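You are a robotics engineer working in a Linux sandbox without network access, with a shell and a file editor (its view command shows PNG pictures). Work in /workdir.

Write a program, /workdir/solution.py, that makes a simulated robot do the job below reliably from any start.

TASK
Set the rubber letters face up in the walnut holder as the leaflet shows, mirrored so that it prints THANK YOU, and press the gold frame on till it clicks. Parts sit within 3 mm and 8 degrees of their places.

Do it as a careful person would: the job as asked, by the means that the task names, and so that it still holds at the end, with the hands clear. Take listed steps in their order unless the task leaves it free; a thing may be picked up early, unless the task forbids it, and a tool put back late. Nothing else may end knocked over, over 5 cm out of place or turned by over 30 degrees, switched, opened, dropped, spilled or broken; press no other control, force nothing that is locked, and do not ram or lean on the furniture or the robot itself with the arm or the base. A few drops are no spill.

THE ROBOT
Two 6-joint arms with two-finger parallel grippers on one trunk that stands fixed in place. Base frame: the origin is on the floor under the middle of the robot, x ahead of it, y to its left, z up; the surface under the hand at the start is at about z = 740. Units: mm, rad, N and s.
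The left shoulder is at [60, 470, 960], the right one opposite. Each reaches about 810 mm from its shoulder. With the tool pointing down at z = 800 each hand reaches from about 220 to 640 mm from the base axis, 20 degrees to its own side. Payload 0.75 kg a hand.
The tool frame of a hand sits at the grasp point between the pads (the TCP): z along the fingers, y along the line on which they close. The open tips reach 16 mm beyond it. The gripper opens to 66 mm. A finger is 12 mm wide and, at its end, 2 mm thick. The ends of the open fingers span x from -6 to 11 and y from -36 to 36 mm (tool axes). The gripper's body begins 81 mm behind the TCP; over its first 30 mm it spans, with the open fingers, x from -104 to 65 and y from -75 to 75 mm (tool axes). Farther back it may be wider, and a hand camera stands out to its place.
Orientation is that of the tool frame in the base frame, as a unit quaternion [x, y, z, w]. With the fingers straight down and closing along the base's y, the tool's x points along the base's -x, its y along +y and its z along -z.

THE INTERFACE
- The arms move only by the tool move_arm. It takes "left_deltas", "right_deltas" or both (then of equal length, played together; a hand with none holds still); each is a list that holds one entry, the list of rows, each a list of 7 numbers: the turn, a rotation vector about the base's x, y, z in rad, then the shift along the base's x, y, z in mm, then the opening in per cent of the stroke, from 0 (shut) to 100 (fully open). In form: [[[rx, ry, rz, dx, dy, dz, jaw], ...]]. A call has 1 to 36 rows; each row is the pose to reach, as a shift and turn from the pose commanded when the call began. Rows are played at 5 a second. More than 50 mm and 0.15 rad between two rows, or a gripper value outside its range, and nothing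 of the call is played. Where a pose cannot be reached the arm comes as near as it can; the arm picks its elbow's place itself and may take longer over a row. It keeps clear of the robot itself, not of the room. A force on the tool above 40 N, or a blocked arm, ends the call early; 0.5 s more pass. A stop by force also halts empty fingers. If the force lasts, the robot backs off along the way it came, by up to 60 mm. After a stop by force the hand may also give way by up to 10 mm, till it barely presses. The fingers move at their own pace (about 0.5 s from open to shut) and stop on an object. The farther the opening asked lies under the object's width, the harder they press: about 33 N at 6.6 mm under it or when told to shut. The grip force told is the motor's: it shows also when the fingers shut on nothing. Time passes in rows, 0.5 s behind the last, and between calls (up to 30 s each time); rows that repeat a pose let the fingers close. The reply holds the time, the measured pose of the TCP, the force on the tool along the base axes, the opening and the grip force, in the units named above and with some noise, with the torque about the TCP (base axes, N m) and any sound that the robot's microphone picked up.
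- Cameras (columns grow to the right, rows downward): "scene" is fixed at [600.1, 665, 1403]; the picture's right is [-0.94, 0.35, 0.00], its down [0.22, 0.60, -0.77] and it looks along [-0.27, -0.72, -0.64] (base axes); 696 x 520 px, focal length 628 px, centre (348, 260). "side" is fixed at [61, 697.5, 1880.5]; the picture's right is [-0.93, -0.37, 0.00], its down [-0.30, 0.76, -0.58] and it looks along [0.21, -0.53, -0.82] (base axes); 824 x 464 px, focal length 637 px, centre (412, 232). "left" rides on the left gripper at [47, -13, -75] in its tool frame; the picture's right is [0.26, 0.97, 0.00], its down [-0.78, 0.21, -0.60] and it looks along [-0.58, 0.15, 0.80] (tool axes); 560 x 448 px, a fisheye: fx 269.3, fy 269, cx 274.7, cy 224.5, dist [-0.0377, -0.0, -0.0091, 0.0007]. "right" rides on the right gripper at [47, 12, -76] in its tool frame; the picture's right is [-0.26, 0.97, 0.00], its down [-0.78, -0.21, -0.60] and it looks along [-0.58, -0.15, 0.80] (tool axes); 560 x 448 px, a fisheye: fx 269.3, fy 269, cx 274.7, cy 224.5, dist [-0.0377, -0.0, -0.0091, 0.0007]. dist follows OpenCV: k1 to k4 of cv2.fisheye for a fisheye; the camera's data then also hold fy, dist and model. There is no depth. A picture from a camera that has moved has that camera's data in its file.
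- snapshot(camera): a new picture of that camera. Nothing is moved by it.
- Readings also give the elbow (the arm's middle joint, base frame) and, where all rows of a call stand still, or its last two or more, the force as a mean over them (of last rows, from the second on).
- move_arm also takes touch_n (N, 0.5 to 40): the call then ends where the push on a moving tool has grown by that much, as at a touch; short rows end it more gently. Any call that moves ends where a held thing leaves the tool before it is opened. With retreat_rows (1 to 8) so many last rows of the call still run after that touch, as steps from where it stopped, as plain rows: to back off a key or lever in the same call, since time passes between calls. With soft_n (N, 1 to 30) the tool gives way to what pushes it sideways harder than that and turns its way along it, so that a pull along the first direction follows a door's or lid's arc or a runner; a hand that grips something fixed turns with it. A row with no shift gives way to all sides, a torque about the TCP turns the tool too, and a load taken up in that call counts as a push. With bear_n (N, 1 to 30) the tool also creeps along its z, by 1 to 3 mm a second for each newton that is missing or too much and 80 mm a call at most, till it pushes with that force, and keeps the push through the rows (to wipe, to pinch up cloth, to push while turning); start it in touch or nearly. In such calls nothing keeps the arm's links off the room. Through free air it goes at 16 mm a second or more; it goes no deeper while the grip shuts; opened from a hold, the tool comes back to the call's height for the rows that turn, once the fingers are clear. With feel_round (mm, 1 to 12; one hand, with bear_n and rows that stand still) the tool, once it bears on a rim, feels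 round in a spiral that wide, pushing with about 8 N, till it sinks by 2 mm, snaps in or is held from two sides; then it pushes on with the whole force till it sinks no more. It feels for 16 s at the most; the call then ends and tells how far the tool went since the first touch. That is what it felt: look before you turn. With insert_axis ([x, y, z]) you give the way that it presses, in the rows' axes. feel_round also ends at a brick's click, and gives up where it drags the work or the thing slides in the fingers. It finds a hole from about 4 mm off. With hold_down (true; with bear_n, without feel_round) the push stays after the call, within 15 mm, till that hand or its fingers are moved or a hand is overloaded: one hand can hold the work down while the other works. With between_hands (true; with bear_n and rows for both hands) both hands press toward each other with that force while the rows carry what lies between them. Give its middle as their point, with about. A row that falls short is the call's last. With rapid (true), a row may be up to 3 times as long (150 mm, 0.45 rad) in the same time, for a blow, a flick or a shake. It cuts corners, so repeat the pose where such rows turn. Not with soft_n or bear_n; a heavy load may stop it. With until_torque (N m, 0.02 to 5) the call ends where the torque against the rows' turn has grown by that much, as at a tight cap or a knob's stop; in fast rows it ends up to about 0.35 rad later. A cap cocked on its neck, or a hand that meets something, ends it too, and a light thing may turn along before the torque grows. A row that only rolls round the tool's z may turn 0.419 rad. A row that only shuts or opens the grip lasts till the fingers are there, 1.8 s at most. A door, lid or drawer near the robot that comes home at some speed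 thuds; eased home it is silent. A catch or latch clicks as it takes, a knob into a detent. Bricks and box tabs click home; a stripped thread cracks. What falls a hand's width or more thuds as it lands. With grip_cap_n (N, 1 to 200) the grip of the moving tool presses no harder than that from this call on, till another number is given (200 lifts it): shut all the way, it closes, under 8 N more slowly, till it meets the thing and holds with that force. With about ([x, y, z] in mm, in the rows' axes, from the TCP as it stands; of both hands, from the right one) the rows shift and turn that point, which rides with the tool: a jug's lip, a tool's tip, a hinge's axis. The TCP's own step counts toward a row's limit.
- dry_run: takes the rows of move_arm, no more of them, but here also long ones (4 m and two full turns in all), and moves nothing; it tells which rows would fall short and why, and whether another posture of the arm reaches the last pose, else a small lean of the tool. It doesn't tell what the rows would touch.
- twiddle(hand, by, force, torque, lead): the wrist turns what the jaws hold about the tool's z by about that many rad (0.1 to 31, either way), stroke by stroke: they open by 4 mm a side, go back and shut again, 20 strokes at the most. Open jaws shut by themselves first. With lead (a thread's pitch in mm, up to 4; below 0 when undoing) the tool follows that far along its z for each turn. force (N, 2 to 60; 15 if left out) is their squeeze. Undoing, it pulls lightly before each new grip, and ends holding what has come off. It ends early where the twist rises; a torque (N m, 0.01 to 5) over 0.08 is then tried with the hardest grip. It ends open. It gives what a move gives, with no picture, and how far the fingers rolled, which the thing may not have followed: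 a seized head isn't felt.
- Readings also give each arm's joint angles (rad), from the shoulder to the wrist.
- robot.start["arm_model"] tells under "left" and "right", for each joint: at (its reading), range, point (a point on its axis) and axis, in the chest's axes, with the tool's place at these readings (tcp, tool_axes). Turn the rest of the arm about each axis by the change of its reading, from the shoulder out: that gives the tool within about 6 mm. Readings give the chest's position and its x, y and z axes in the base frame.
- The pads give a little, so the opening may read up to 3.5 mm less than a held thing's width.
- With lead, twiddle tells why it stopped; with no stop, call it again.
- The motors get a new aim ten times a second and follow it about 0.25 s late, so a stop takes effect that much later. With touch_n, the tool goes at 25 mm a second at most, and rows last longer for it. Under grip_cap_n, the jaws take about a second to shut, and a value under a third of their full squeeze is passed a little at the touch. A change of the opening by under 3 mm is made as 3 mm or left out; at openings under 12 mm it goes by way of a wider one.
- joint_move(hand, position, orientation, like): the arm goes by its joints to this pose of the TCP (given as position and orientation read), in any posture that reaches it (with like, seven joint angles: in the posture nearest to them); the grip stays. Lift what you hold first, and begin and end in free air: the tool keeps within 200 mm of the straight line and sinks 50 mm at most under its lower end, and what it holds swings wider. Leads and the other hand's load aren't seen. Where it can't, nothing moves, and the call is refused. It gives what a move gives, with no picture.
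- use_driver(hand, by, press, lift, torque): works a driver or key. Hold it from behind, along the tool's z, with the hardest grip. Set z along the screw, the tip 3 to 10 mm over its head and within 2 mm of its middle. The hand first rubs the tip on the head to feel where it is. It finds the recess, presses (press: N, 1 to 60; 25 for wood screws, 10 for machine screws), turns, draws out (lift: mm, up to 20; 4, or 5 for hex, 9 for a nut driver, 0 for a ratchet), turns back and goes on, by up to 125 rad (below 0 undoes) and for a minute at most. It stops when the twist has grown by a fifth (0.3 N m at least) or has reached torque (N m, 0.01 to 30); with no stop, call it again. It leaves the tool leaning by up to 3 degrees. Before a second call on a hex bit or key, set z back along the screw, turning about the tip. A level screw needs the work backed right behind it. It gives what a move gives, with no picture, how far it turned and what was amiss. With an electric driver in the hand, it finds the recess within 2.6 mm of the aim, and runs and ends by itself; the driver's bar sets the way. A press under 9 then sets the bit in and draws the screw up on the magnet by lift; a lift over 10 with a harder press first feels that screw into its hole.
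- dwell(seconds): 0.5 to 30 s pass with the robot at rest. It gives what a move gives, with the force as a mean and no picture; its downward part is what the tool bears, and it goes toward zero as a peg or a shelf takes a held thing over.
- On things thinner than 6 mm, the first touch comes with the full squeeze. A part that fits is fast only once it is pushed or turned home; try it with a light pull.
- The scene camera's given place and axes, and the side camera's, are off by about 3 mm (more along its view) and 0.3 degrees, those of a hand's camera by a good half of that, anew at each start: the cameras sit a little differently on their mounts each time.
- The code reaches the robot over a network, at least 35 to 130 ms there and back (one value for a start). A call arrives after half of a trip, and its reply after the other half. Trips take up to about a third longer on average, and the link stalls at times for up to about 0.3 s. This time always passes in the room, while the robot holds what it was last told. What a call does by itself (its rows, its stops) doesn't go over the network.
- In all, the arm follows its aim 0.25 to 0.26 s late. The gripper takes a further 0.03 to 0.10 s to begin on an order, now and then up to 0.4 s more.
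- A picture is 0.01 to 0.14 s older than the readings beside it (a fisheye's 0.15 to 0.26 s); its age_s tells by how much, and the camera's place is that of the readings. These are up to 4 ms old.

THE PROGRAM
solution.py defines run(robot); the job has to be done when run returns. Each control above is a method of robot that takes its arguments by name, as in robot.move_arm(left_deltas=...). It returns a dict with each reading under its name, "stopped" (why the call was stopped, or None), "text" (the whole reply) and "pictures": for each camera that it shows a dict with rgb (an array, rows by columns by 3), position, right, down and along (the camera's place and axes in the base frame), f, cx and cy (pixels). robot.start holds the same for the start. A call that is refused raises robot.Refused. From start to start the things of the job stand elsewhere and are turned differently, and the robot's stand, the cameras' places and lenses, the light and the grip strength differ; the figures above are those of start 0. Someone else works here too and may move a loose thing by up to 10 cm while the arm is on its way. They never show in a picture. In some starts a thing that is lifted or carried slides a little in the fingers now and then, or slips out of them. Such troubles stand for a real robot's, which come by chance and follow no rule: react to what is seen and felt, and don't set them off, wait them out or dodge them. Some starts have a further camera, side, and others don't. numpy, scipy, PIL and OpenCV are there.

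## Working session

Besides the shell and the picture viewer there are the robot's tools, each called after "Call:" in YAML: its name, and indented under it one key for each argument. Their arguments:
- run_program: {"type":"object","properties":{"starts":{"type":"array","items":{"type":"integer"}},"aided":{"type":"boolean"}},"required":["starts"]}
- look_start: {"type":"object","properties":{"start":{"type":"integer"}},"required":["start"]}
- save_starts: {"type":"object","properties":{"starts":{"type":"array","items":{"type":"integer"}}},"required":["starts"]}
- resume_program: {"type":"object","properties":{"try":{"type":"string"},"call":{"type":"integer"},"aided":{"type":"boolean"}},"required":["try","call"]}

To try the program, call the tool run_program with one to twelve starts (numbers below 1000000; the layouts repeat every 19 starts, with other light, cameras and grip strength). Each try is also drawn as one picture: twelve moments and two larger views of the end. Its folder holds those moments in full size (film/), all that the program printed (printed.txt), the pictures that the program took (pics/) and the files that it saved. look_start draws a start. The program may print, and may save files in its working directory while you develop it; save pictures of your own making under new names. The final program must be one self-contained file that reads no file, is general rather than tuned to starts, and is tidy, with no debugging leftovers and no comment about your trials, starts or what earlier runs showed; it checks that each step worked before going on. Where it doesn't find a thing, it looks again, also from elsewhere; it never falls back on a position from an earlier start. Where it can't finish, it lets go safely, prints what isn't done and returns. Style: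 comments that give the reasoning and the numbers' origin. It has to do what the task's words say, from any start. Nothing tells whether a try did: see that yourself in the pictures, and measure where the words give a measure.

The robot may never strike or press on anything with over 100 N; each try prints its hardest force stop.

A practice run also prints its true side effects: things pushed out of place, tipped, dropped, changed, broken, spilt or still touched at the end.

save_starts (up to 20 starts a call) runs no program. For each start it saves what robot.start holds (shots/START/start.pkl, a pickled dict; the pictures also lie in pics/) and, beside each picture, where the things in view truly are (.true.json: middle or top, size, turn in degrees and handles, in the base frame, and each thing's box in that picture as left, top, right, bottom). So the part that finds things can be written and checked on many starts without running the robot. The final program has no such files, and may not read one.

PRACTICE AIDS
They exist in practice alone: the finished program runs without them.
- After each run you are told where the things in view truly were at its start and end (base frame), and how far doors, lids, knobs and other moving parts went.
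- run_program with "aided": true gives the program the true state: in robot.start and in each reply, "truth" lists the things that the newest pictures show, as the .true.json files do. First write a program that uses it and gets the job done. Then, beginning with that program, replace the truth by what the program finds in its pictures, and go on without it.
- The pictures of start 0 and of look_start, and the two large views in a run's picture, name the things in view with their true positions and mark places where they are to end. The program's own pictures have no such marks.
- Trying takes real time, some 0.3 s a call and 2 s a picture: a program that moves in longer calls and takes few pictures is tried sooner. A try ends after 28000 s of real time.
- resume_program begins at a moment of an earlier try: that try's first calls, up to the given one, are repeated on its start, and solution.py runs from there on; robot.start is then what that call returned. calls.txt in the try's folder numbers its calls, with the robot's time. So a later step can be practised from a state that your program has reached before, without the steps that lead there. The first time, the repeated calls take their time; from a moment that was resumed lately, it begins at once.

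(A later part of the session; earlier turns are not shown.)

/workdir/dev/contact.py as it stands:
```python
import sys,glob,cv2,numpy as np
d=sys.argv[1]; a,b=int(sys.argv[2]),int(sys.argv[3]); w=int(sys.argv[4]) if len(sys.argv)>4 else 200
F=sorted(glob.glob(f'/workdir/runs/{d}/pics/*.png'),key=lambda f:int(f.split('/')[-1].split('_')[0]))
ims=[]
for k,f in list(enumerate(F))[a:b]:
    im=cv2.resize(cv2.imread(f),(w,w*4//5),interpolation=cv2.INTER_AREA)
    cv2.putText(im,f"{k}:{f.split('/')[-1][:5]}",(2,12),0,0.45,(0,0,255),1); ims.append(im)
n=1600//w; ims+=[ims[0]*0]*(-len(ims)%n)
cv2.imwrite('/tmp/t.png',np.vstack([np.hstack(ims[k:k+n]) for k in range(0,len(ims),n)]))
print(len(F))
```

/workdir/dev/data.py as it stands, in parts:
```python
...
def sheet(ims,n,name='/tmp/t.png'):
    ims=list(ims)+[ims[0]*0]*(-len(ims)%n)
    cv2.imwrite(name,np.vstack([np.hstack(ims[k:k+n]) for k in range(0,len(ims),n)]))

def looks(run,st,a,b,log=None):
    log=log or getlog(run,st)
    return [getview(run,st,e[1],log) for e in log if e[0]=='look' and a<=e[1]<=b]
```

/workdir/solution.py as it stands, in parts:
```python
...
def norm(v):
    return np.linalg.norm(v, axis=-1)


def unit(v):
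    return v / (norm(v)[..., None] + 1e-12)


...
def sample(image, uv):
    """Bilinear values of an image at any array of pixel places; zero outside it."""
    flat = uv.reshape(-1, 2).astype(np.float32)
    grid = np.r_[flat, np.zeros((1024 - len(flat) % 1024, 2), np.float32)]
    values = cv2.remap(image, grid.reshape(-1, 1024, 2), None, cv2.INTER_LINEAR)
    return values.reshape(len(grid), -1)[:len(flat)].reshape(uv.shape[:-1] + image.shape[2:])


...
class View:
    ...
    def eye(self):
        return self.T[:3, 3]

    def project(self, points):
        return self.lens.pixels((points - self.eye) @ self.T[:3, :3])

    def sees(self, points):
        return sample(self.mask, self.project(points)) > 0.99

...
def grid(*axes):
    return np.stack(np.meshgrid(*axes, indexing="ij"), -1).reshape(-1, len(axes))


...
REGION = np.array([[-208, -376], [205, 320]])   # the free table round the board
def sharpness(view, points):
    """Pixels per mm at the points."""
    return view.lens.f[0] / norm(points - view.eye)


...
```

Call:
run_program:
  starts: [304,305,306,307,308,309,310,311,312,313,314,315]

```text
start 304: the program ran to its end; ended at 821 s after 386 calls; force stops 0; side effects: none; picture: runs/037_start304/film.png
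truly, at the start (base frame, mm): letter t block middle [561.0, 209.0, 749.0], turned -174.0 degrees; letter h block middle [457.0, -151.0, 764.0], turned -112.0 degrees; letter a block middle [268.0, -237.0, 749.0], turned -151.0 degrees; letter n block middle [303.0, 148.0, 764.0], turned -114.0 degrees; letter k block middle [380.0, -219.0, 764.0], turned -53.0 degrees; maple leaf block middle [308.0, 304.0, 764.0], turned 88.0 degrees; letter y block middle [361.0, 82.0, 764.0], turned -126.0 degrees; letter o block middle [380.0, -179.0, 764.0], turned 87.0 degrees; letter u block middle [492.0, 214.0, 764.0], turned 97.0 degrees; gold retaining frame middle [505.0, 35.0, 757.0], turned -90.0 degrees; walnut stamp holder middle [420.0, 35.0, 765.0], turned -90.0 degrees; letter stamp board middle [420.0, 35.0, 749.0], turned -90.0 degrees; leaf-stamped t-shirt middle [448.0, -406.0, 770.0], its own corners (two of the hem, then the upper outer ends) [[467.0, -358.0, 742.0], [462.0, -423.0, 741.0], [465.0, -490.0, 741.0], [409.0, -344.0, 741.0]], the middle of its top edge [437.0, -459.0, 767.0], 21% lying open
truly, at the end (base frame, mm): letter t block middle [420.0, -57.0, 782.0], turned -90.0 degrees; letter h block middle [420.0, -35.0, 782.0], turned -90.0 degrees; letter a block middle [420.0, -12.0, 782.0], turned -90.0 degrees; letter n block middle [420.0, 11.0, 782.0], turned -90.0 degrees; letter k block middle [420.0, 35.0, 782.0], turned -90.0 degrees; maple leaf block middle [420.0, 58.0, 782.0], turned -90.0 degrees; letter y block middle [420.0, 81.0, 782.0], turned -90.0 degrees; letter o block middle [420.0, 104.0, 782.0], turned -89.0 degrees; letter u block middle [421.0, 126.0, 782.0], turned -90.0 degrees; gold retaining frame middle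 [420.0, 34.0, 780.0], turned -90.0 degrees; leaf-stamped t-shirt middle [448.0, -406.0, 770.0], its own corners (two of the hem, then the upper outer ends) [[467.0, -358.0, 742.0], [462.0, -423.0, 741.0], [465.0, -490.0, 741.0], [409.0, -344.0, 741.0]], the middle of its top edge [437.0, -459.0, 767.0], 21% lying open; folded yellow t-shirt middle [410.0, -711.0, 750.0], turned -91.0 degrees; walnut stamp holder middle [420.0, 34.0, 765.0], turned -90.0 degrees
Looking again: a block that was set down does not show.
The stamp is set and closed.

start 305: the program ran to its end; ended at 1740 s after 657 calls; force stops 0; side effects: none; picture: runs/037_start305/film.png
truly, at the start (base frame, mm): letter t block middle [270.0, 161.0, 749.0], turned 48.0 degrees; letter h block middle [526.0, -220.0, 764.0], turned 146.0 degrees; letter a block middle [362.0, -334.0, 764.0], turned -99.0 degrees; letter n block middle [371.0, -76.0, 764.0], turned 154.0 degrees; letter k block middle [515.0, -321.0, 764.0], turned 84.0 degrees; maple leaf block middle [301.0, -19.0, 764.0], turned 56.0 degrees; letter y block middle [397.0, 100.0, 764.0], turned 75.0 degrees; letter o block middle [373.0, -232.0, 764.0], turned -117.0 degrees; letter u block middle [566.0, 162.0, 749.0], turned 63.0 degrees; gold retaining frame middle [505.0, -65.0, 757.0], turned -90.0 degrees; walnut stamp holder middle [420.0, -65.0, 765.0], turned -90.0 degrees; letter stamp board middle [420.0, -65.0, 749.0], turned -90.0 degrees; leaflet middle [688.0, -103.0, 873.0], turned -91.0 degrees; leaf-stamped t-shirt middle [448.0, -506.0, 770.0], its own corners (two of the hem, then the upper outer ends) [[467.0, -458.0, 742.0], [462.0, -523.0, 741.0], [465.0, -590.0, 741.0],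 [409.0, -444.0, 741.0]], the middle of its top edge [437.0, -559.0, 767.0], 21% lying open
truly, at the end (base frame, mm): letter t block middle [419.0, -158.0, 782.0], turned -90.0 degrees; letter h block middle [419.0, -135.0, 782.0], turned -90.0 degrees; letter a block middle [419.0, -112.0, 782.0], turned -90.0 degrees; letter n block middle [419.0, -89.0, 782.0], turned -90.0 degrees; letter k block middle [419.0, -66.0, 782.0], turned -90.0 degrees; maple leaf block middle [419.0, -43.0, 782.0], turned -90.0 degrees; letter y block middle [419.0, -19.0, 782.0], turned -90.0 degrees; letter o block middle [419.0, 4.0, 782.0], turned 90.0 degrees; letter u block middle [650.0, 161.0, 749.0], turned 23.0 degrees; gold retaining frame middle [505.0, -65.0, 757.0], turned -90.0 degrees; leaf-stamped t-shirt middle [448.0, -506.0, 770.0], its own corners (two of the hem, then the upper outer ends) [[467.0, -458.0, 742.0], [462.0, -523.0, 741.0], [465.0, -590.0, 741.0], [409.0, -444.0, 741.0]], the middle of its top edge [437.0, -559.0, 767.0], 21% lying open; walnut stamp holder middle [419.0, -65.0, 765.0], turned -90.0 degrees; letter stamp board middle [420.0, -65.0, 749.0], turned -90.0 degrees
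truly, parts that move: door lever turns from 0 (shut) to 40 (open) degrees: -0 at the start, -0 to -0 on the way, -0 at the end
Looking again: U does not show.
Looking again: U does not show.
Looking again: U does not show.
Looking again: U does not show.
Looking again: U does not show.
Looking again: U does not show.
Looking again: U does not show.
Looking again: U does not show.
Looking again: U does not show.
Looking again: U does not show.
Looking again: U does not show.
Looking again: U does not show.
Looking again: U does not show.
Not done: set the U; put the frame on; press the frame till it clicks.

start 306: the program ran to its end; ended at 581 s after 301 calls; force stops 0; side effects: none; picture: runs/037_start306/film.png
truly, at the start (base frame, mm): letter t block middle [287.0, 121.0, 759.0], turned 120.0 degrees; letter h block middle [467.0, -343.0, 764.0], turned -115.0 degrees; letter a block middle [427.0, -363.0, 764.0], turned 26.0 degrees; letter n block middle [478.0, 25.0, 764.0], turned 91.0 degrees; letter k block middle [452.0, -285.0, 764.0], turned -154.0 degrees; maple leaf block middle [328.0, -206.0, 764.0], turned 50.0 degrees; letter y block middle [401.0, 64.0, 764.0], turned 75.0 degrees; letter o block middle [278.0, -277.0, 749.0], turned 110.0 degrees; letter u block middle [357.0, 112.0, 764.0], turned 70.0 degrees; gold retaining frame middle [505.0, -115.0, 757.0], turned -90.0 degrees; walnut stamp holder middle [420.0, -115.0, 765.0], turned -90.0 degrees; letter stamp board middle [420.0, -115.0, 749.0], turned -90.0 degrees; leaf-stamped t-shirt middle [448.0, -556.0, 770.0], its own corners (two of the hem, then the upper outer ends) [[467.0, -508.0, 742.0], [462.0, -573.0, 741.0], [465.0, -640.0, 741.0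], [409.0, -494.0, 741.0]], the middle of its top edge [437.0, -609.0, 767.0], 21% lying open; leaflet middle [669.0, -90.0, 873.0], turned -93.0 degrees
truly, at the end (base frame, mm): letter t block middle [420.0, -206.0, 782.0], turned -89.0 degrees; letter h block middle [420.0, -184.0, 782.0], turned -90.0 degrees; letter a block middle [420.0, -160.0, 782.0], turned -90.0 degrees; letter n block middle [420.0, -138.0, 782.0], turned -90.0 degrees; letter k block middle [420.0, -114.0, 782.0], turned -89.0 degrees; maple leaf block middle [420.0, -92.0, 782.0], turned -90.0 degrees; letter y block middle [420.0, -69.0, 782.0], turned -90.0 degrees; letter o block middle [420.0, -46.0, 782.0], turned -90.0 degrees; letter u block middle [420.0, -23.0, 782.0], turned -90.0 degrees; gold retaining frame middle [420.0, -115.0, 780.0], turned -90.0 degrees; leaf-stamped t-shirt middle [448.0, -556.0, 770.0], its own corners (two of the hem, then the upper outer ends) [[467.0, -508.0, 742.0], [462.0, -573.0, 741.0], [465.0, -640.0, 741.0], [409.0, -494.0, 741.0]], the middle of its top edge [437.0, -609.0, 767.0], 21% lying open; walnut stamp holder middle [420.0, -115.0, 765.0], turned -90.0 degrees; letter stamp board middle [420.0, -115.0, 749.0], turned -90.0 degrees
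The stamp is set and closed.

start 307: the program ran to its end; ended at 748 s after 348 calls; force stops 0; side effects: none; picture: runs/037_start307/film.png
truly, at the start (base frame, mm): letter t block middle [520.0, 286.0, 764.0], turned 140.0 degrees; letter h block middle [480.0, -273.0, 752.0], turned 166.0 degrees; letter a block middle [318.0, -119.0, 764.0], turned 55.0 degrees; letter n block middle [301.0, -1.0, 764.0], turned -123.0 degrees; letter k block middle [432.0, -145.0, 764.0], turned -9.0 degrees; maple leaf block middle [278.0, 238.0, 749.0], turned -30.0 degrees; letter y block middle [337.0, 158.0, 764.0], turned -94.0 degrees; letter o block middle [414.0, -214.0, 764.0], turned 136.0 degrees; letter u block middle [345.0, 230.0, 764.0], turned 122.0 degrees; gold retaining frame middle [505.0, 35.0, 757.0], turned -90.0 degrees; walnut stamp holder middle [420.0, 35.0, 765.0], turned -90.0 degrees; letter stamp board middle [420.0, 35.0, 749.0], turned -90.0 degrees; leaflet middle [684.0, -1.0, 873.0], turned -93.0 degrees; leaf-stamped t-shirt middle [448.0, -406.0, 770.0], its own corners (two of the hem, then the upper outer ends) [[467.0, -358.0, 742.0], [462.0, -423.0, 741.0], [465.0, -490.0, 741.0], [409.0, -344.0, 741.0]], the middle of its top edge [437.0, -459.0, 767.0], 21% lying open
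truly, at the end (base frame, mm): letter t block middle [420.0, -57.0, 782.0], turned -91.0 degrees; letter h block middle [420.0, -35.0, 782.0], turned -89.0 degrees; letter a block middle [420.0, -12.0, 782.0], turned -90.0 degrees; letter n block middle [420.0, 12.0, 782.0], turned -90.0 degrees; letter k block middle [420.0, 34.0, 782.0], turned -90.0 degrees; maple leaf block middle [420.0, 57.0, 782.0], turned -90.0 degrees; letter y block middle [420.0, 81.0, 782.0], turned -90.0 degrees; letter o block middle [420.0, 104.0, 782.0], turned -90.0 degrees; letter u block middle [420.0, 126.0, 782.0], turned -90.0 degrees; gold retaining frame middle [420.0, 34.0, 780.0], turned -90.0 degrees; leaf-stamped t-shirt middle [448.0, -406.0, 770.0], its own corners (two of the hem, then the upper outer ends) [[467.0, -358.0, 742.0], [462.0, -423.0, 741.0], [465.0, -490.0, 741.0], [409.0, -344.0, 741.0]], the middle of its top edge [437.0, -459.0, 767.0], 21% lying open; folded yellow t-shirt middle [410.0, -711.0, 750.0], turned -91.0 degrees; walnut stamp holder middle [420.0, 34.0, 765.0], turned -90.0 degrees; letter stamp board middle [420.0, 35.0, 749.0], turned -90.0 degrees
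Looking again: a block is not where it was.
The stamp is set and closed.

start 308: the program ran to its end; ended at 545 s after 289 calls; force stops 0; side effects: none; picture: runs/037_start308/film.png
truly, at the start (base frame, mm): letter t block middle [307.0, 117.0, 764.0], turned 6.0 degrees; letter h block middle [302.0, -304.0, 764.0], turned -46.0 degrees; letter a block middle [427.0, -232.0, 764.0], turned -34.0 degrees; letter n block middle [309.0, 232.0, 749.0], turned -50.0 degrees; letter k block middle [398.0, -319.0, 764.0], turned 110.0 degrees; maple leaf block middle [490.0, 94.0, 764.0], turned -30.0 degrees; letter y block middle [400.0, 98.0, 764.0], turned -103.0 degrees; letter o block middle [327.0, -199.0, 764.0], turned -54.0 degrees; letter u block middle [401.0, 202.0, 764.0], turned 152.0 degrees; gold retaining frame middle [505.0, -65.0, 757.0], turned -90.0 degrees; walnut stamp holder middle [420.0, -65.0, 765.0], turned -90.0 degrees; letter stamp board middle [420.0, -65.0, 749.0], turned -90.0 degrees; leaflet middle [662.0, -134.0, 873.0], turned -92.0 degrees; leaf-stamped t-shirt middle [448.0, -506.0, 770.0], its own corners (two of the hem, then the upper outer ends) [[467.0, -458.0, 742.0], [462.0, -523.0, 741.0], [465.0, -590.0, 741.0], [409.0, -444.0, 741.0]], the middle of its top edge [437.0, -559.0, 767.0], 21% lying open
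truly, at the end (base frame, mm): letter t block middle [420.0, -156.0, 782.0], turned -90.0 degrees; letter h block middle [420.0, -133.0, 782.0], turned -90.0 degrees; letter a block middle [419.0, -110.0, 782.0], turned -90.0 degrees; letter n block middle [419.0, -87.0, 782.0], turned 90.0 degrees; letter k block middle [419.0, -64.0, 782.0], turned -90.0 degrees; maple leaf block middle [420.0, -41.0, 782.0], turned -90.0 degrees; letter y block middle [419.0, -18.0, 782.0], turned -90.0 degrees; letter o block middle [419.0, 5.0, 782.0], turned 90.0 degrees; letter u block middle [419.0, 28.0, 782.0], turned -90.0 degrees; gold retaining frame middle [420.0, -64.0, 780.0], turned -90.0 degrees; leaf-stamped t-shirt middle [448.0, -506.0, 770.0], its own corners (two of the hem, then the upper outer ends) [[467.0, -458.0, 742.0], [462.0, -523.0, 741.0], [465.0, -590.0, 741.0], [409.0, -444.0, 741.0]], the middle of its top edge [437.0, -559.0, 767.0], 21% lying open; walnut stamp holder middle [420.0, -64.0, 765.0], turned -90.0 degrees; letter stamp board middle [420.0, -65.0, 749.0], turned -90.0 degrees
The stamp is set and closed.

start 309: the program ran to its end; ended at 733 s after 350 calls; force stops 0; side effects: none; picture: runs/037_start309/film.png
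truly, at the start (base frame, mm): letter t block middle [536.0, 131.0, 764.0], turned 33.0 degrees; letter h block middle [413.0, -329.0, 764.0], turned -169.0 degrees; letter a block middle [358.0, -370.0, 764.0], turned -43.0 degrees; letter n block middle [479.0, 9.0, 764.0], turned 139.0 degrees; letter k block middle [472.0, -380.0, 764.0], turned 82.0 degrees; maple leaf block middle [440.0, 79.0, 764.0], turned 52.0 degrees; letter y block middle [430.0, 34.0, 764.0], turned -88.0 degrees; letter o block middle [303.0, -253.0, 764.0], turned -17.0 degrees; letter u block middle [261.0, 153.0, 752.0], turned -65.0 degrees; gold retaining frame middle [508.0, -149.0, 757.0], turned 96.0 degrees; walnut stamp holder middle [420.0, -115.0, 765.0], turned -90.0 degrees; leaf-stamped t-shirt middle [448.0, -556.0, 770.0], its own corners (two of the hem, then the upper outer ends) [[467.0, -508.0, 742.0], [462.0, -573.0, 741.0], [465.0, -640.0, 741.0], [409.0, -494.0, 741.0]], the middle of its top edge [437.0, -609.0, 767.0], 21% lying open; letter stamp board middle [420.0, -115.0, 749.0], turned -90.0 degrees; leaflet middle [684.0, -124.0, 873.0], turned -87.0 degrees
truly, at the end (base frame, mm): letter t block middle [421.0, -207.0, 782.0], turned -90.0 degrees; letter h block middle [421.0, -184.0, 782.0], turned -90.0 degrees; letter a block middle [421.0, -161.0, 782.0], turned -89.0 degrees; letter n block middle [420.0, -138.0, 782.0], turned 90.0 degrees; letter k block middle [420.0, -115.0, 782.0], turned -90.0 degrees; maple leaf block middle [420.0, -92.0, 782.0], turned -89.0 degrees; letter y block middle [420.0, -69.0, 782.0], turned -90.0 degrees; letter o block middle [420.0, -46.0, 782.0], turned 90.0 degrees; letter u block middle [420.0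, -23.0, 782.0], turned -90.0 degrees; gold retaining frame middle [421.0, -115.0, 780.0], turned 90.0 degrees; leaf-stamped t-shirt middle [448.0, -556.0, 770.0], its own corners (two of the hem, then the upper outer ends) [[467.0, -508.0, 742.0], [462.0, -573.0, 741.0], [465.0, -640.0, 741.0], [409.0, -494.0, 741.0]], the middle of its top edge [437.0, -609.0, 767.0], 21% lying open; walnut stamp holder middle [421.0, -115.0, 765.0], turned -90.0 degrees; letter stamp board middle [420.0, -115.0, 749.0], turned -90.0 degrees
truly, parts that move: door lever turns from 0 (shut) to 40 (open) degrees: -0 at the start, -0 to -0 on the way, -0 at the end
Looking again: a block is not where it was.
The stamp is set and closed.

start 310: the program ran to its end; ended at 610 s after 291 calls; force stops 0; side effects: none; picture: runs/037_start310/film.png
truly, at the start (base frame, mm): letter t block middle [502.0, 301.0, 764.0], turned 166.0 degrees; letter h block middle [314.0, -188.0, 764.0], turned -113.0 degrees; letter a block middle [469.0, -134.0, 764.0], turned 158.0 degrees; letter n block middle [346.0, 8.0, 764.0], turned 74.0 degrees; letter k block middle [318.0, -281.0, 754.0], turned 180.0 degrees; maple leaf block middle [326.0, 298.0, 764.0], turned 61.0 degrees; letter y block middle [351.0, 81.0, 764.0], turned -18.0 degrees; letter o block middle [415.0, -232.0, 764.0], turned -136.0 degrees; letter u block middle [530.0, 257.0, 764.0], turned 7.0 degrees; gold retaining frame middle [505.0, 35.0, 757.0], turned -90.0 degrees; walnut stamp holder middle [420.0, 35.0, 765.0], turned -90.0 degrees; letter stamp board middle [420.0, 35.0, 749.0], turned -90.0 degrees; leaf-stamped t-shirt middle [448.0, -406.0, 770.0], its own corners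 (two of the hem, then the upper outer ends) [[467.0, -358.0, 742.0], [462.0, -423.0, 741.0], [465.0, -490.0, 741.0], [409.0, -344.0, 741.0]], the middle of its top edge [437.0, -459.0, 767.0], 21% lying open; leaflet middle [685.0, -26.0, 873.0], turned -92.0 degrees
truly, at the end (base frame, mm): letter t block middle [420.0, -57.0, 782.0], turned -90.0 degrees; letter h block middle [420.0, -34.0, 782.0], turned -90.0 degrees; letter a block middle [420.0, -12.0, 782.0], turned -90.0 degrees; letter n block middle [420.0, 12.0, 782.0], turned -91.0 degrees; letter k block middle [420.0, 35.0, 782.0], turned -90.0 degrees; maple leaf block middle [420.0, 58.0, 782.0], turned -90.0 degrees; letter y block middle [420.0, 81.0, 782.0], turned -90.0 degrees; letter o block middle [420.0, 103.0, 782.0], turned 90.0 degrees; letter u block middle [420.0, 126.0, 782.0], turned -90.0 degrees; gold retaining frame middle [420.0, 34.0, 780.0], turned -90.0 degrees; leaf-stamped t-shirt middle [448.0, -406.0, 770.0], its own corners (two of the hem, then the upper outer ends) [[467.0, -358.0, 742.0], [462.0, -423.0, 741.0], [465.0, -490.0, 741.0], [409.0, -344.0, 741.0]], the middle of its top edge [437.0, -459.0, 767.0], 21% lying open; folded yellow t-shirt middle [410.0, -711.0, 750.0], turned -91.0 degrees; walnut stamp holder middle [420.0, 34.0, 765.0], turned -90.0 degrees
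The stamp is set and closed.

start 311: the program ran to its end; ended at 540 s after 289 calls; force stops 0; side effects: none; picture: runs/037_start311/film.png
truly, at the start (base frame, mm): letter t block middle [486.0, 266.0, 764.0], turned 25.0 degrees; letter h block middle [470.0, -142.0, 764.0], turned -21.0 degrees; letter a block middle [449.0, -271.0, 749.0], turned -149.0 degrees; letter n block middle [332.0, 287.0, 764.0], turned 103.0 degrees; letter k block middle [287.0, -221.0, 764.0], turned 132.0 degrees; maple leaf block middle [269.0, 302.0, 764.0], turned -54.0 degrees; letter y block middle [291.0, 149.0, 764.0], turned -179.0 degrees; letter o block middle [348.0, -170.0, 764.0], turned -154.0 degrees; letter u block middle [407.0, 257.0, 764.0], turned 144.0 degrees; gold retaining frame middle [455.0, 35.0, 757.0], turned -90.0 degrees; walnut stamp holder middle [370.0, 35.0, 765.0], turned -90.0 degrees; leaflet middle [623.0, -37.0, 873.0], turned -84.0 degrees; letter stamp board middle [370.0, 35.0, 749.0], turned -90.0 degrees; leaf-stamped t-shirt middle [398.0, -406.0, 770.0], its own corners (two of the hem, then the upper outer ends) [[417.0, -358.0, 742.0], [412.0, -423.0, 741.0], [415.0, -490.0, 741.0], [359.0, -344.0, 741.0]], the middle of its top edge [387.0, -459.0, 767.0], 21% lying open
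truly, at the end (base frame, mm): letter t block middle [371.0, -57.0, 782.0], turned -90.0 degrees; letter h block middle [370.0, -35.0, 782.0], turned -90.0 degrees; letter a block middle [370.0, -11.0, 782.0], turned -90.0 degrees; letter n block middle [370.0, 12.0, 782.0], turned 90.0 degrees; letter k block middle [370.0, 35.0, 782.0], turned -90.0 degrees; maple leaf block middle [370.0, 57.0, 782.0], turned -91.0 degrees; letter y block middle [371.0, 81.0, 782.0], turned -90.0 degrees; letter o block middle [371.0, 104.0, 782.0], turned 90.0 degrees; letter u block middle [371.0, 126.0, 782.0], turned -90.0 degrees; gold retaining frame middle [370.0, 35.0, 780.0], turned -90.0 degrees; leaf-stamped t-shirt middle [398.0, -406.0, 770.0], its own corners (two of the hem, then the upper outer ends) [[417.0, -358.0, 742.0], [412.0, -423.0, 741.0], [415.0, -490.0, 741.0], [359.0, -344.0, 741.0]], the middle of its top edge [387.0, -459.0, 767.0], 21% lying open; folded yellow t-shirt middle [360.0, -711.0, 750.0], turned -91.0 degrees; walnut stamp holder middle [370.0, 35.0, 765.0], turned -90.0 degrees; letter stamp board middle [370.0, 35.0, 749.0], turned -90.0 degrees
The stamp is set and closed.

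start 312: the program ran to its end; ended at 692 s after 354 calls; force stops 0; side effects: none; picture: runs/037_start312/film.png
truly, at the start (base frame, mm): letter t block middle [365.0, -94.0, 764.0], turned -171.0 degrees; letter h block middle [581.0, -267.0, 764.0], turned -24.0 degrees; letter a block middle [411.0, -232.0, 764.0], turned 92.0 degrees; letter n block middle [364.0, -162.0, 764.0], turned -148.0 degrees; letter k block middle [410.0, -414.0, 749.0], turned 27.0 degrees; maple leaf block middle [472.0, 192.0, 752.0], turned -153.0 degrees; letter y block middle [438.0, 74.0, 764.0], turned 116.0 degrees; letter o block middle [472.0, -342.0, 764.0], turned 156.0 degrees; letter u block middle [420.0, 127.0, 764.0], turned 27.0 degrees; gold retaining frame middle [555.0, -115.0, 757.0], turned -90.0 degrees; walnut stamp holder middle [470.0, -115.0, 765.0], turned -90.0 degrees; leaf-stamped t-shirt middle [498.0, -556.0, 770.0], its own corners (two of the hem, then the upper outer ends) [[517.0, -508.0, 742.0], [512.0, -573.0, 741.0], [515.0, -640.0, 741.0], [459.0, -494.0, 741.0]], the middle of its top edge [487.0, -609.0, 767.0], 21% lying open; letter stamp board middle [470.0, -115.0, 749.0], turned -90.0 degrees; leaflet middle [719.0, -218.0, 873.0], turned -90.0 degrees
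truly, at the end (base frame, mm): letter t block middle [469.0, -207.0, 782.0], turned -90.0 degrees; letter h block middle [469.0, -184.0, 782.0], turned -90.0 degrees; letter a block middle [469.0, -161.0, 782.0], turned -90.0 degrees; letter n block middle [469.0, -138.0, 782.0], turned -90.0 degrees; letter k block middle [469.0, -116.0, 782.0], turned -90.0 degrees; maple leaf block middle [469.0, -92.0, 782.0], turned -90.0 degrees; letter y block middle [469.0, -69.0, 782.0], turned -90.0 degrees; letter o block middle [469.0, -46.0, 782.0], turned 90.0 degrees; letter u block middle [469.0, -23.0, 782.0], turned -90.0 degrees; gold retaining frame middle [470.0, -115.0, 780.0], turned -90.0 degrees; leaf-stamped t-shirt middle [498.0, -556.0, 770.0], its own corners (two of the hem, then the upper outer ends) [[517.0, -508.0, 742.0], [512.0, -573.0, 741.0], [515.0, -640.0, 741.0], [459.0, -494.0, 741.0]], the middle of its top edge [487.0, -609.0, 767.0], 21% lying open; walnut stamp holder middle [470.0, -115.0, 765.0], turned -90.0 degrees; letter stamp board middle [470.0, -115.0, 749.0], turned -90.0 degrees
Looking again: a block is not where it was.
The stamp is set and closed.

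start 313: the program ran to its end; ended at 547 s after 276 calls; force stops 0; side effects: none; picture: runs/037_start313/film.png
truly, at the start (base frame, mm): letter t block middle [460.0, 126.0, 764.0], turned 38.0 degrees; letter h block middle [428.0, -274.0, 764.0], turned -78.0 degrees; letter a block middle [306.0, -271.0, 764.0], turned -105.0 degrees; letter n block middle [385.0, 233.0, 752.0], turned -13.0 degrees; letter k block middle [327.0, -202.0, 764.0], turned 149.0 degrees; maple leaf block middle [348.0, -123.0, 764.0], turned 23.0 degrees; letter y block middle [337.0, -33.0, 764.0], turned 65.0 degrees; letter o block middle [526.0, -269.0, 764.0], turned -84.0 degrees; letter u block middle [321.0, 113.0, 764.0], turned -126.0 degrees; gold retaining frame middle [505.0, -65.0, 757.0], turned -90.0 degrees; walnut stamp holder middle [420.0, -65.0, 765.0], turned -90.0 degrees; letter stamp board middle [420.0, -65.0, 749.0], turned -90.0 degrees; leaflet middle [686.0, -141.0, 873.0], turned -84.0 degrees; leaf-stamped t-shirt middle [448.0, -506.0, 770.0], its own corners (two of the hem, then the upper outer ends) [[467.0, -458.0, 742.0], [462.0, -523.0, 741.0], [465.0, -590.0, 741.0], [409.0, -444.0, 741.0]], the middle of its top edge [437.0, -559.0, 767.0], 21% lying open
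truly, at the end (base frame, mm): letter t block middle [419.0, -157.0, 782.0], turned -90.0 degrees; letter h block middle [419.0, -134.0, 782.0], turned -90.0 degrees; letter a block middle [419.0, -112.0, 782.0], turned -90.0 degrees; letter n block middle [420.0, -88.0, 782.0], turned -90.0 degrees; letter k block middle [420.0, -65.0, 782.0], turned -90.0 degrees; maple leaf block middle [419.0, -42.0, 782.0], turned -90.0 degrees; letter y block middle [419.0, -20.0, 782.0], turned -90.0 degrees; letter o block middle [420.0, 4.0, 782.0], turned -91.0 degrees; letter u block middle [420.0, 26.0, 782.0], turned -90.0 degrees; gold retaining frame middle [420.0, -65.0, 780.0], turned -90.0 degrees; leaf-stamped t-shirt middle [448.0, -506.0, 770.0], its own corners (two of the hem, then the upper outer ends) [[467.0, -458.0, 742.0], [462.0, -523.0, 741.0], [465.0, -590.0, 741.0], [409.0, -444.0, 741.0]], the middle of its top edge [437.0, -559.0, 767.0], 21% lying open; walnut stamp holder middle [420.0, -65.0, 765.0], turned -90.0 degrees; letter stamp board middle [420.0, -65.0, 749.0], turned -90.0 degrees
The stamp is set and closed.

start 314: the program ran to its end; ended at 681 s after 345 calls; force stops 0; side effects: none; picture: runs/037_start314/film.png
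truly, at the start (base frame, mm): letter t block middle [318.0, 209.0, 764.0], turned -78.0 degrees; letter h block middle [493.0, -303.0, 749.0], turned -125.0 degrees; letter a block middle [405.0, -190.0, 764.0], turned -75.0 degrees; letter n block middle [371.0, 182.0, 764.0], turned -131.0 degrees; letter k block middle [348.0, -143.0, 764.0], turned 15.0 degrees; maple leaf block middle [435.0, 176.0, 764.0], turned 102.0 degrees; letter y block middle [373.0, 130.0, 764.0], turned 33.0 degrees; letter o block middle [303.0, -267.0, 764.0], turned 31.0 degrees; letter u block middle [277.0, 176.0, 749.0], turned -6.0 degrees; gold retaining frame middle [505.0, -15.0, 757.0], turned -90.0 degrees; walnut stamp holder middle [420.0, -15.0, 765.0], turned -90.0 degrees; letter stamp board middle [420.0, -15.0, 749.0], turned -90.0 degrees; leaflet middle [690.0, 0.0, 873.0], turned -87.0 degrees
truly, at the end (base frame, mm): letter t block middle [419.0, -107.0, 782.0], turned -89.0 degrees; letter h block middle [419.0, -84.0, 782.0], turned -90.0 degrees; letter a block middle [419.0, -61.0, 782.0], turned -89.0 degrees; letter n block middle [419.0, -38.0, 782.0], turned -90.0 degrees; letter k block middle [419.0, -15.0, 782.0], turned -90.0 degrees; maple leaf block middle [419.0, 8.0, 782.0], turned -90.0 degrees; letter y block middle [419.0, 31.0, 782.0], turned -90.0 degrees; letter o block middle [419.0, 54.0, 782.0], turned -90.0 degrees; letter u block middle [419.0, 77.0, 782.0], turned -90.0 degrees; gold retaining frame middle [420.0, -15.0, 780.0], turned -90.0 degrees; leaf-stamped t-shirt middle [448.0, -456.0, 770.0], its own corners (two of the hem, then the upper outer ends) [[467.0, -408.0, 742.0], [462.0, -473.0, 741.0], [465.0, -540.0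, 741.0], [409.0, -394.0, 741.0]], the middle of its top edge [437.0, -509.0, 767.0], 21% lying open
The stamp is set and closed.

start 315: the program ran to its end; ended at 548 s after 286 calls; force stops 0; side effects: none; picture: runs/037_start315/film.png
truly, at the start (base frame, mm): letter t block middle [279.0, 173.0, 764.0], turned 30.0 degrees; letter h block middle [471.0, -272.0, 749.0], turned 26.0 degrees; letter a block middle [459.0, -121.0, 764.0], turned 34.0 degrees; letter n block middle [276.0, 277.0, 764.0], turned 138.0 degrees; letter k block middle [278.0, -162.0, 764.0], turned 56.0 degrees; maple leaf block middle [292.0, 15.0, 764.0], turned 153.0 degrees; letter y block middle [363.0, 205.0, 764.0], turned -175.0 degrees; letter o block middle [309.0, -89.0, 764.0], turned 1.0 degrees; letter u block middle [506.0, 292.0, 754.0], turned -58.0 degrees; gold retaining frame middle [455.0, 35.0, 757.0], turned -90.0 degrees; walnut stamp holder middle [370.0, 35.0, 765.0], turned -90.0 degrees; letter stamp board middle [370.0, 35.0, 749.0], turned -90.0 degrees; leaflet middle [644.0, -50.0, 873.0], turned -93.0 degrees
truly, at the end (base frame, mm): letter t block middle [370.0, -57.0, 782.0], turned -90.0 degrees; letter h block middle [370.0, -35.0, 782.0], turned -90.0 degrees; letter a block middle [370.0, -11.0, 782.0], turned -90.0 degrees; letter n block middle [370.0, 11.0, 782.0], turned -91.0 degrees; letter k block middle [370.0, 35.0, 782.0], turned -90.0 degrees; maple leaf block middle [370.0, 57.0, 782.0], turned -90.0 degrees; letter y block middle [370.0, 81.0, 782.0], turned -90.0 degrees; letter o block middle [370.0, 104.0, 782.0], turned -90.0 degrees; letter u block middle [370.0, 126.0, 782.0], turned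 -90.0 degrees; gold retaining frame middle [370.0, 35.0, 780.0], turned -90.0 degrees; leaf-stamped t-shirt middle [398.0, -406.0, 770.0], its own corners (two of the hem, then the upper outer ends) [[417.0, -358.0, 742.0], [412.0, -423.0, 741.0], [415.0, -490.0, 741.0], [359.0, -344.0, 741.0]], the middle of its top edge [387.0, -459.0, 767.0], 21% lying open; folded yellow t-shirt middle [360.0, -711.0, 750.0], turned -91.0 degrees; walnut stamp holder middle [370.0, 35.0, 765.0], turned -90.0 degrees; letter stamp board middle [370.0, 35.0, 749.0], turned -90.0 degrees
The stamp is set and closed.
```

```bash
cd /workdir; python3 dev/contact.py 037_start305 0 64 200
```

```text
250
```

View /tmp/t.png

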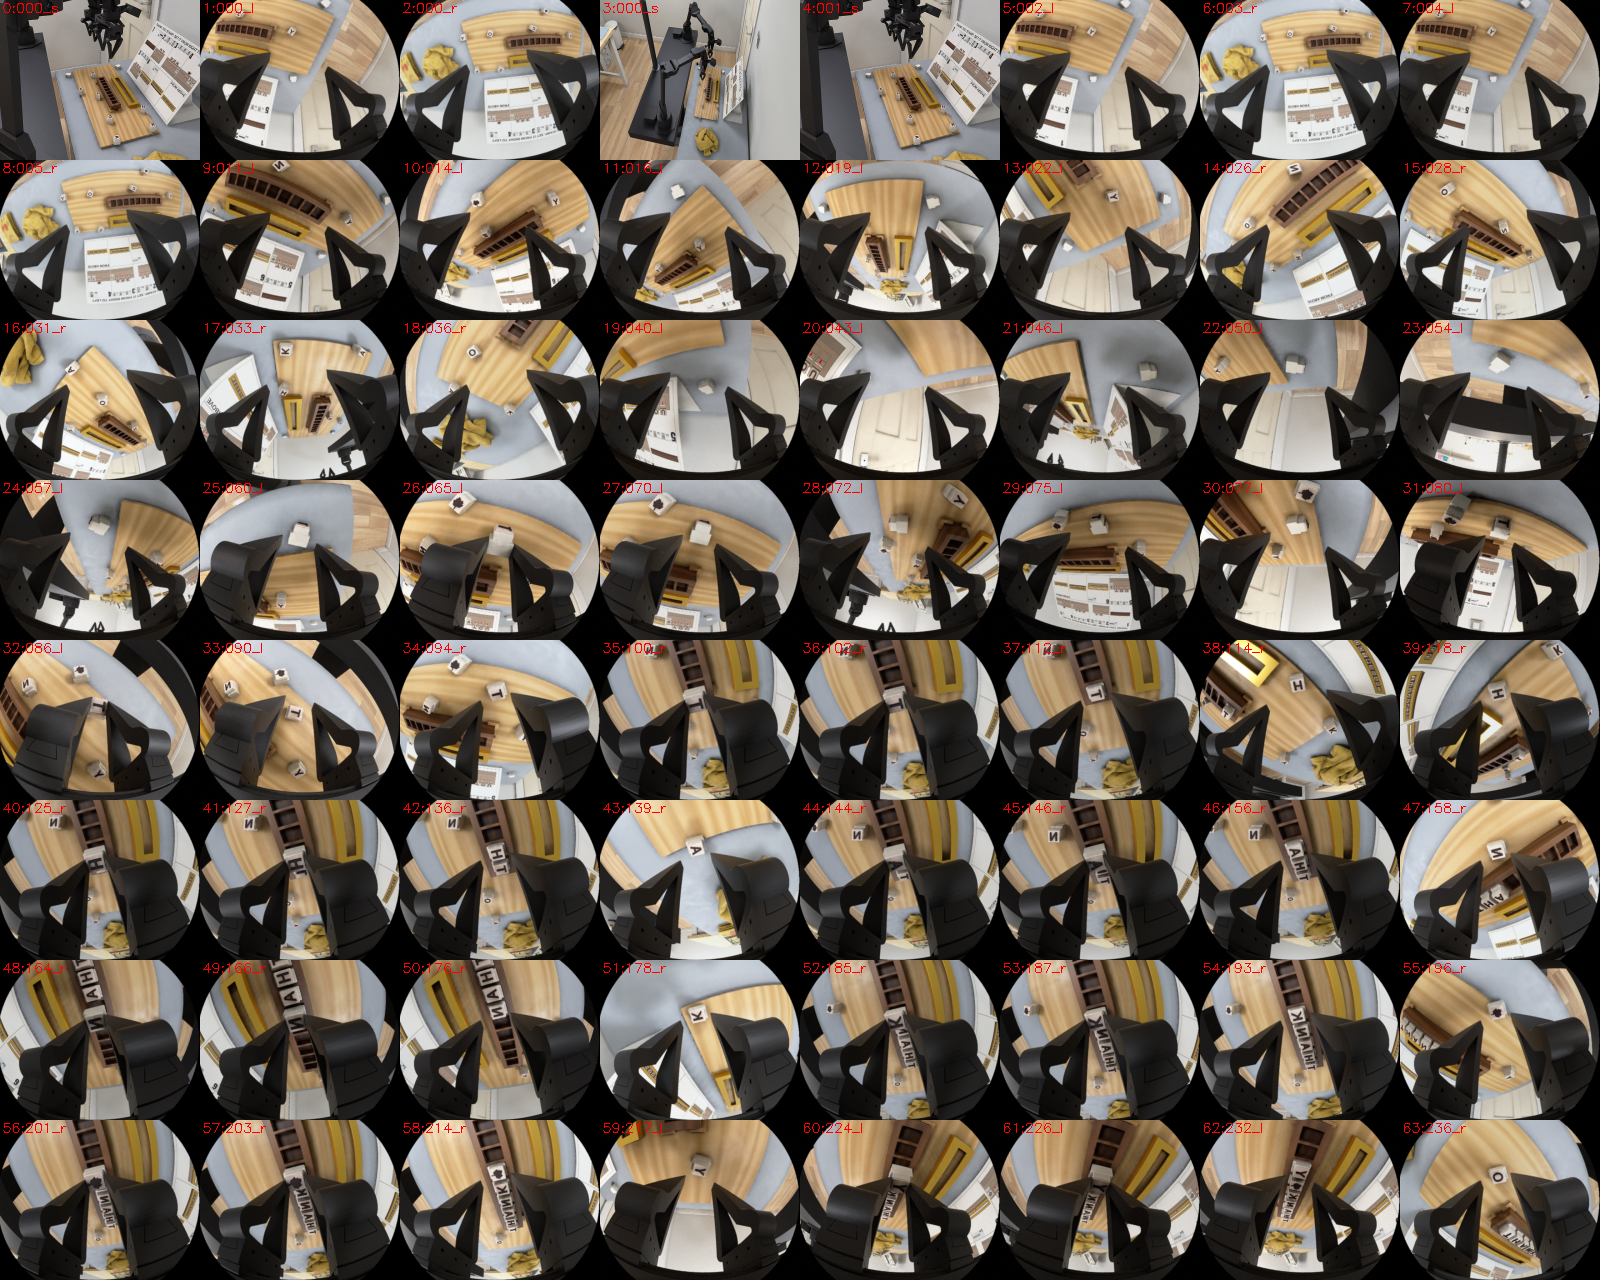

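View /workdir/runs/037_start305/film.png

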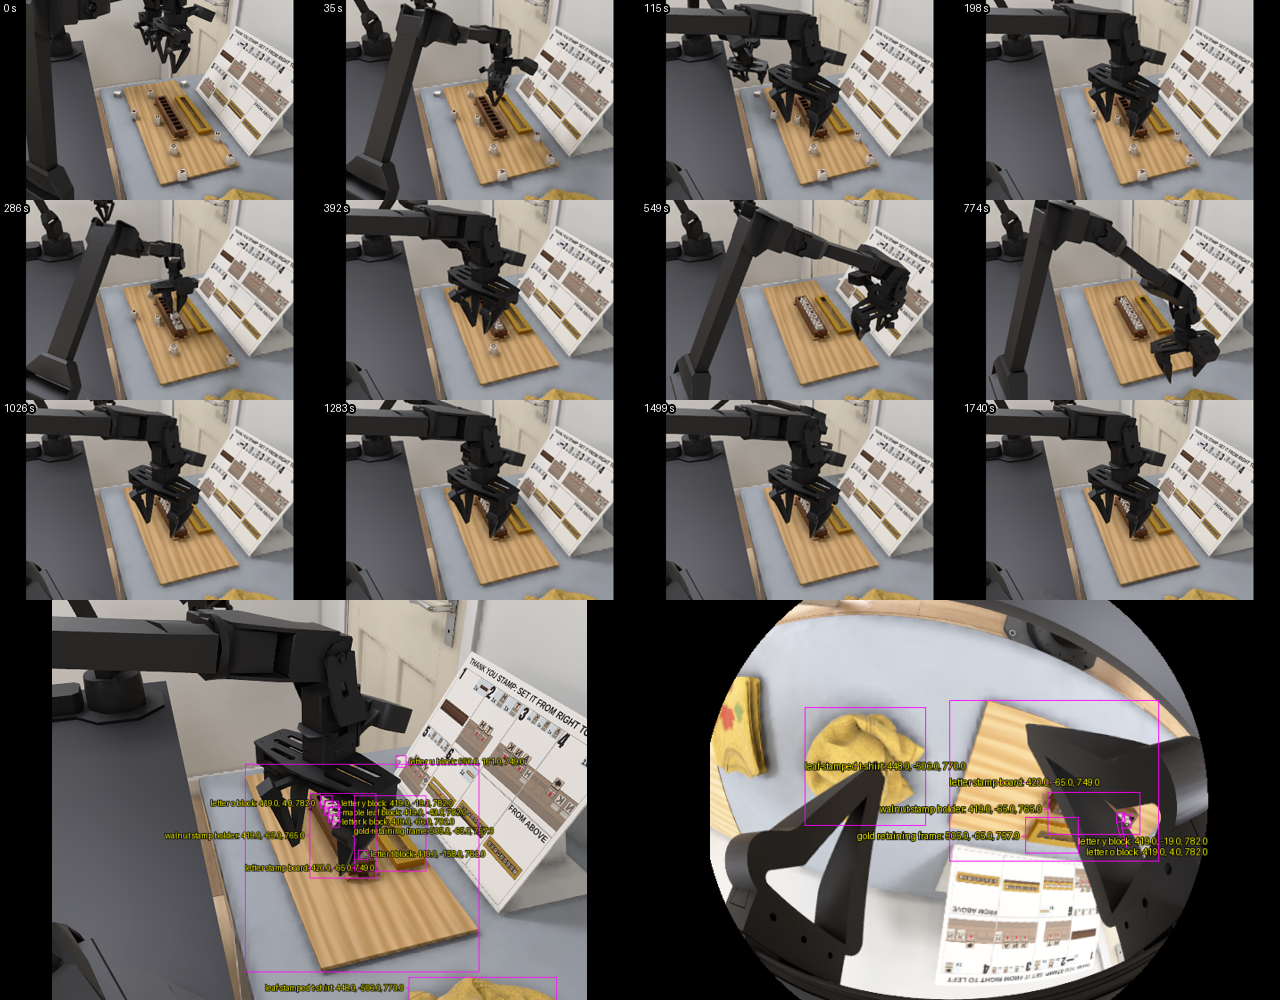

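```bash
cd /workdir; sed -n 205,312p solution.py; sed -n 967,990p solution.py; grep -n "REGION" solution.py; cat dev/bench.py; cd dev; cat > z4.py <<'E'
from data import *
ims=[]
for run,st in (('036',286),('036',301)):
    V=looks(run,st,4,40)
    xs,ys=np.arange(450,-300,-1.),np.arange(450,-560,-1.)
    P=grid(xs,ys,[0.]); best=np.zeros(len(P)); out=np.zeros((len(P),3))
    for v in V:
        w=v.sees(P)*sharpness(v,P)*np.clip(unit(v.eye-P)[...,2] if False else (v.eye[2]/np.linalg.norm(v.eye-P,axis=1)),0,1)
        c=sample(v.rgb,v.project(P)); m=w>best; out[m]=c[m]; best[m]=w[m]
    im=np.ascontiguousarray(out.reshape(len(xs),len(ys),3)[:,:,::-1].clip(0,255).astype(np.uint8))
    p=lambda x,y:(int(450-y),int(450-x))
    cv2.rectangle(im,p(*REGION[0]),p(*REGION[1]),(0,0,255),1)
    for x in range(-200,451,100): cv2.putText(im,str(x),p(x,445),0,.5,(255,0,0),1)
    for y in range(-500,401,100): cv2.putText(im,str(y),p(-285,y),0,.5,(255,0,0),1)
    ims.append(cv2.resize(im,None,fx=.85,fy=.85))
sheet(ims,2)
E
python3 z4.py
```

```text
def camera_pose(picture):
    axes = np.array([picture["right"], picture["down"], picture["along"]]).T
    return pose(Rotation.from_matrix(axes).as_matrix(), picture["position"])


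def beyond_board(points):
    return (np.abs(points[..., :2]) - BOARD).max(-1)


def local_median(colours, counts, usual):
    """For each cell of a map, the median of the colours that count within some five
    cells of it (by Weiszfeld's iteration); where there are none, the usual colour."""
    level = usual
    for _ in range(6):
        weight = counts / (norm(colours - level) + 0.03)
        level = ((blur(colours * weight[..., None], 5) + 0.1 * usual)
                 / (blur(weight, 5) + 0.1)[..., None])
    return level


class View:
    """A picture, the pose T of its camera, and a mask of the pixels that count."""

    def __init__(self, picture, T):
        self.lens = Lens(picture)
        self.T = T
        self.rgb = picture["rgb"].astype(np.float32)
        self.log = np.log(self.rgb + 10)        # the 10 keeps the grain of black down
        self.mask = self.lens.frame_mask()
        self.placed = False         # whether the board in it has confirmed T
        self.fields = {}

    @property
    def eye(self):
        return self.T[:3, 3]

    def project(self, points):
        return self.lens.pixels((points - self.eye) @ self.T[:3, :3])

    def sees(self, points):
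        return sample(self.mask, self.project(points)) > 0.99

    def on_plane(self, uv, z):
        rays = self.lens.rays(uv) @ self.T[:3, :3].T
        return self.eye + rays * ((z - self.eye[2]) / np.minimum(rays[..., 2], -1e-3))[..., None]

    def backdrops(self, colour):
        """The colour that the bare board and the bare table would have at each pixel.
        Shadows and glare change them from place to place."""
        xs, ys = np.arange(-176, 140, 8.), np.arange(-320, 310, 8.)
        points = grid(xs, ys, [BOARD_TOP / 2]).reshape(len(xs), len(ys), 3)
        values = np.float64(sample(colour, self.project(points)))
        on = [self.sees(points) & (beyond_board(points) * side > 6) for side in (-1, 1)]
        board, table = values[on[0]], values[on[1]]
        apart = np.array([0.58, 0.22, -0.2])    # board less table, if one is out of view
        board = np.median(board if len(board) > 12 else np.r_[board, table + apart], 0)
        table = np.median(table, 0) if len(table) > 12 else board - apart
        cells = (self.coarse_places()[..., 1::-1] - [ys[0], xs[0]]) / 8
        cells = np.clip(cells, 0, [len(ys) - 1, len(xs) - 1])
        for where, usual, leeway in zip(on, (board, table), ([0.3, 0.2, 0.5], [0.12, 0.07, 0.5])):
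            level = local_median(values, where & (np.abs(values - usual) < leeway).all(-1), usual)
            yield cv2.resize(sample(np.float32(level), cells), tuple(self.lens.size))

    def coarse_places(self):
        """The places on the table that every eighth pixel shows."""
        return self.on_plane(np.indices(self.lens.size // 8).T * 8 + 3.5, 0)

    def pale(self):
        """How much each pixel has a block's colour. In red over blue, the blocks lie 0.2
        to 0.6 of the way from table to board; a glaring one outshines the table."""
        colour = blur(self.log, 0.8) @ np.float32([FEATURES[WARM], [1, -1, 0], FEATURES[BRIGHT]]).T
        board, table = self.backdrops(colour)
        scale = np.maximum(board - table, np.float32([0.2, 0.1, 1]))
        warm, red, bright = np.moveaxis((colour - table) / scale, -1, 0)
        # Well off the board the floor may show. It is as warm as a block, but redder.
        floor = ramp(beyond_board(self.coarse_places()), 20, 30)
        floor = cv2.resize(floor, tuple(self.lens.size)) * ramp(red, 0.35, 0.55)
        # Where the camera clips to white, block and table may look alike.
        glare = np.maximum(ramp(bright, 0.05, 0.11),
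                           0.7 * ramp(blur(self.rgb.min(-1), 1.), 251, 254.5))
        return np.float32(np.maximum(ramp(warm, 0.08, 0.17), glare)
                          * ramp(warm, 0.76, 0.6) * (1 - floor))

    def field(self, kind, sigma):
        """Edge vectors of one kind, about 1 long on a clear edge, spread over sigma
        pixels. For ANY the angle is doubled, so that the sense drops out."""
        if (kind, 0) not in self.fields:
            if kind == ANY:
                gx, gy = slopes(blur(self.log, 0.7))
                a, b = (gx * gx - gy * gy).mean(2), 2 * (gx * gy).mean(2)
                size = np.sqrt(np.hypot(a, b))
            else:
                a, b = slopes(blur(-self.pale if kind == PALE else self.log @ FEATURES[kind], 1.0))
                size = np.hypot(a, b)
            size = (size * 3.5 / CONTRAST[kind]) ** 2       # an edge is 3.5 pixels wide
            scale = size / (1 + size) * self.mask / (np.hypot(a, b) + 1e-9)
            self.fields[kind, 0] = np.dstack([a * scale, b * scale])
        if (kind, sigma) not in self.fields:
            spread_out = blur(self.fields[kind, 0], sigma)
            self.fields[kind, sigma] = spread_out * np.float32(np.hypot(1, sigma / 1.8))
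        return self.fields[kind, sigma]


# ---------------------------------------------------------------- fitting outlines

# An outline is an array with a row for each sample along a thing's edges: the point,
# the edge's direction, the side on which the feature is higher, its kind, a weight.
# ---------------------------------------------------------------- leaflet and frame

SHEET_POSE = pose(ry(SHEET_LEAN), [0, 0, 6])    # its lower edge stands 6 mm above the table


def leaflet_outline():
    corners = apply(SHEET_POSE, [[0, -SHEET[0], 0], [0, SHEET[0], 0], [0, *SHEET],
                                 [0, -SHEET[0], SHEET[1]], [0, -SHEET[0], 0]])
    middle = corners[:4].mean(0)
    return np.concatenate([edge(a, b, unit(2 * middle - a - b), BRIGHT, 12)
                           for a, b in zip(corners, corners[1:])])


def find_leaflet(views):
    """The pose of the leaflet's lower edge; None if it does not show. The search begins
    15 mm behind the board, whose own edge looks much the same."""
    outline = leaflet_outline()
    places = grid(np.arange(BOARD[0] + 15, 320, 7.), np.arange(-260, 260, 10.), [0.])
    cov = np.diag([8, 12, 2, 0.006, 0.006, 0.04]) ** 2
    fits = [refine(views, lambda T, eye: outline, T, T, T[:3, 3], cov, (8, 6, 4, 3, 2))
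            for T in sweep(views, outline, places, np.arange(-21, 22, 3) * DEG, 4)]
    fit = max(fits, key=lambda f: f.share * f.seen)
    return fit.T if fit.share > 0.38 else None

1186:REGION = np.array([[-208, -376], [205, 320]])   # the free table round the board
1212:    contrast[(points[:, :2] < REGION[0]).any(1) | (points[:, :2] > REGION[1]).any(1)] = 0
"""Runs Scene.rebuild on all cases; prints what is missed or invented."""
import sys,os; os.environ['OMP_NUM_THREADS']=os.environ['OPENBLAS_NUM_THREADS']='1'
from mkcases import *
import multiprocessing,time
cv2.setNumThreads(1)
cases=pickle.load(open('cases.pkl','rb'))
def views_of(name):
    V=[]
    for f,T,tool,w in cases[name][0]:
        v=View(pic(f),T); mask_fingers(v,tool,w); v.placed=True; v.n=int(f.split('/')[-1].split('_')[0]); V.append(v)
    return V
def one(name):
    V=views_of(name); truth=cases[name][1]; sc=Scene(); S=[]
    old=core.find_lying
    def spy(*a):
        r=old(*a); S.append((r[1],min(norm(c-r[0].middle) for c,_ in truth.values()))); return r
    core.find_lying=spy; t=time.process_time(); sc.rebuild(V); t=time.process_time()-t; core.find_lying=old
    miss=[(k.split()[1],c.tolist(),'doubt' if any(norm(p[:2]-c[:2])<20 for p in sc.doubtful) else 'LOST') for k,(c,_) in truth.items() if not any(norm(b.middle-c)<5 for b in sc.blocks)]
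    false=[b.middle.round().tolist() for b in sc.blocks if min(norm(c-b.middle) for c,_ in truth.values())>=5]
    return name,miss,false,S,t,len(sc.doubtful),sc.frame is None,sc.leaflet is None
if __name__=='__main__':
    names=[k for k in cases if len(sys.argv)<2 or k.split('start')[1] in sys.argv[1:]]
    with multiprocessing.Pool(2) as p: R=p.map(one,names,1)
    for r in R:
        if r[1] or r[2] or r[6] or r[7]: print(r[0],r[1],'false',r[2],'noframe'*r[6],'noleaflet'*r[7])
    S=np.array([s for r in R for s in r[3]])
    print('true',np.sort(S[S[:,1]<5,0])[:14],np.median(S[S[:,1]<5,0]),'\nnear',np.sort(S[(S[:,1]>=5)&(S[:,1]<20),0]),'\nfalse',np.sort(S[S[:,1]>=20,0])[::-1][:6],(S[:,1]>=20).sum(),'cpu %.0f'%np.mean([r[4] for r in R]))
```

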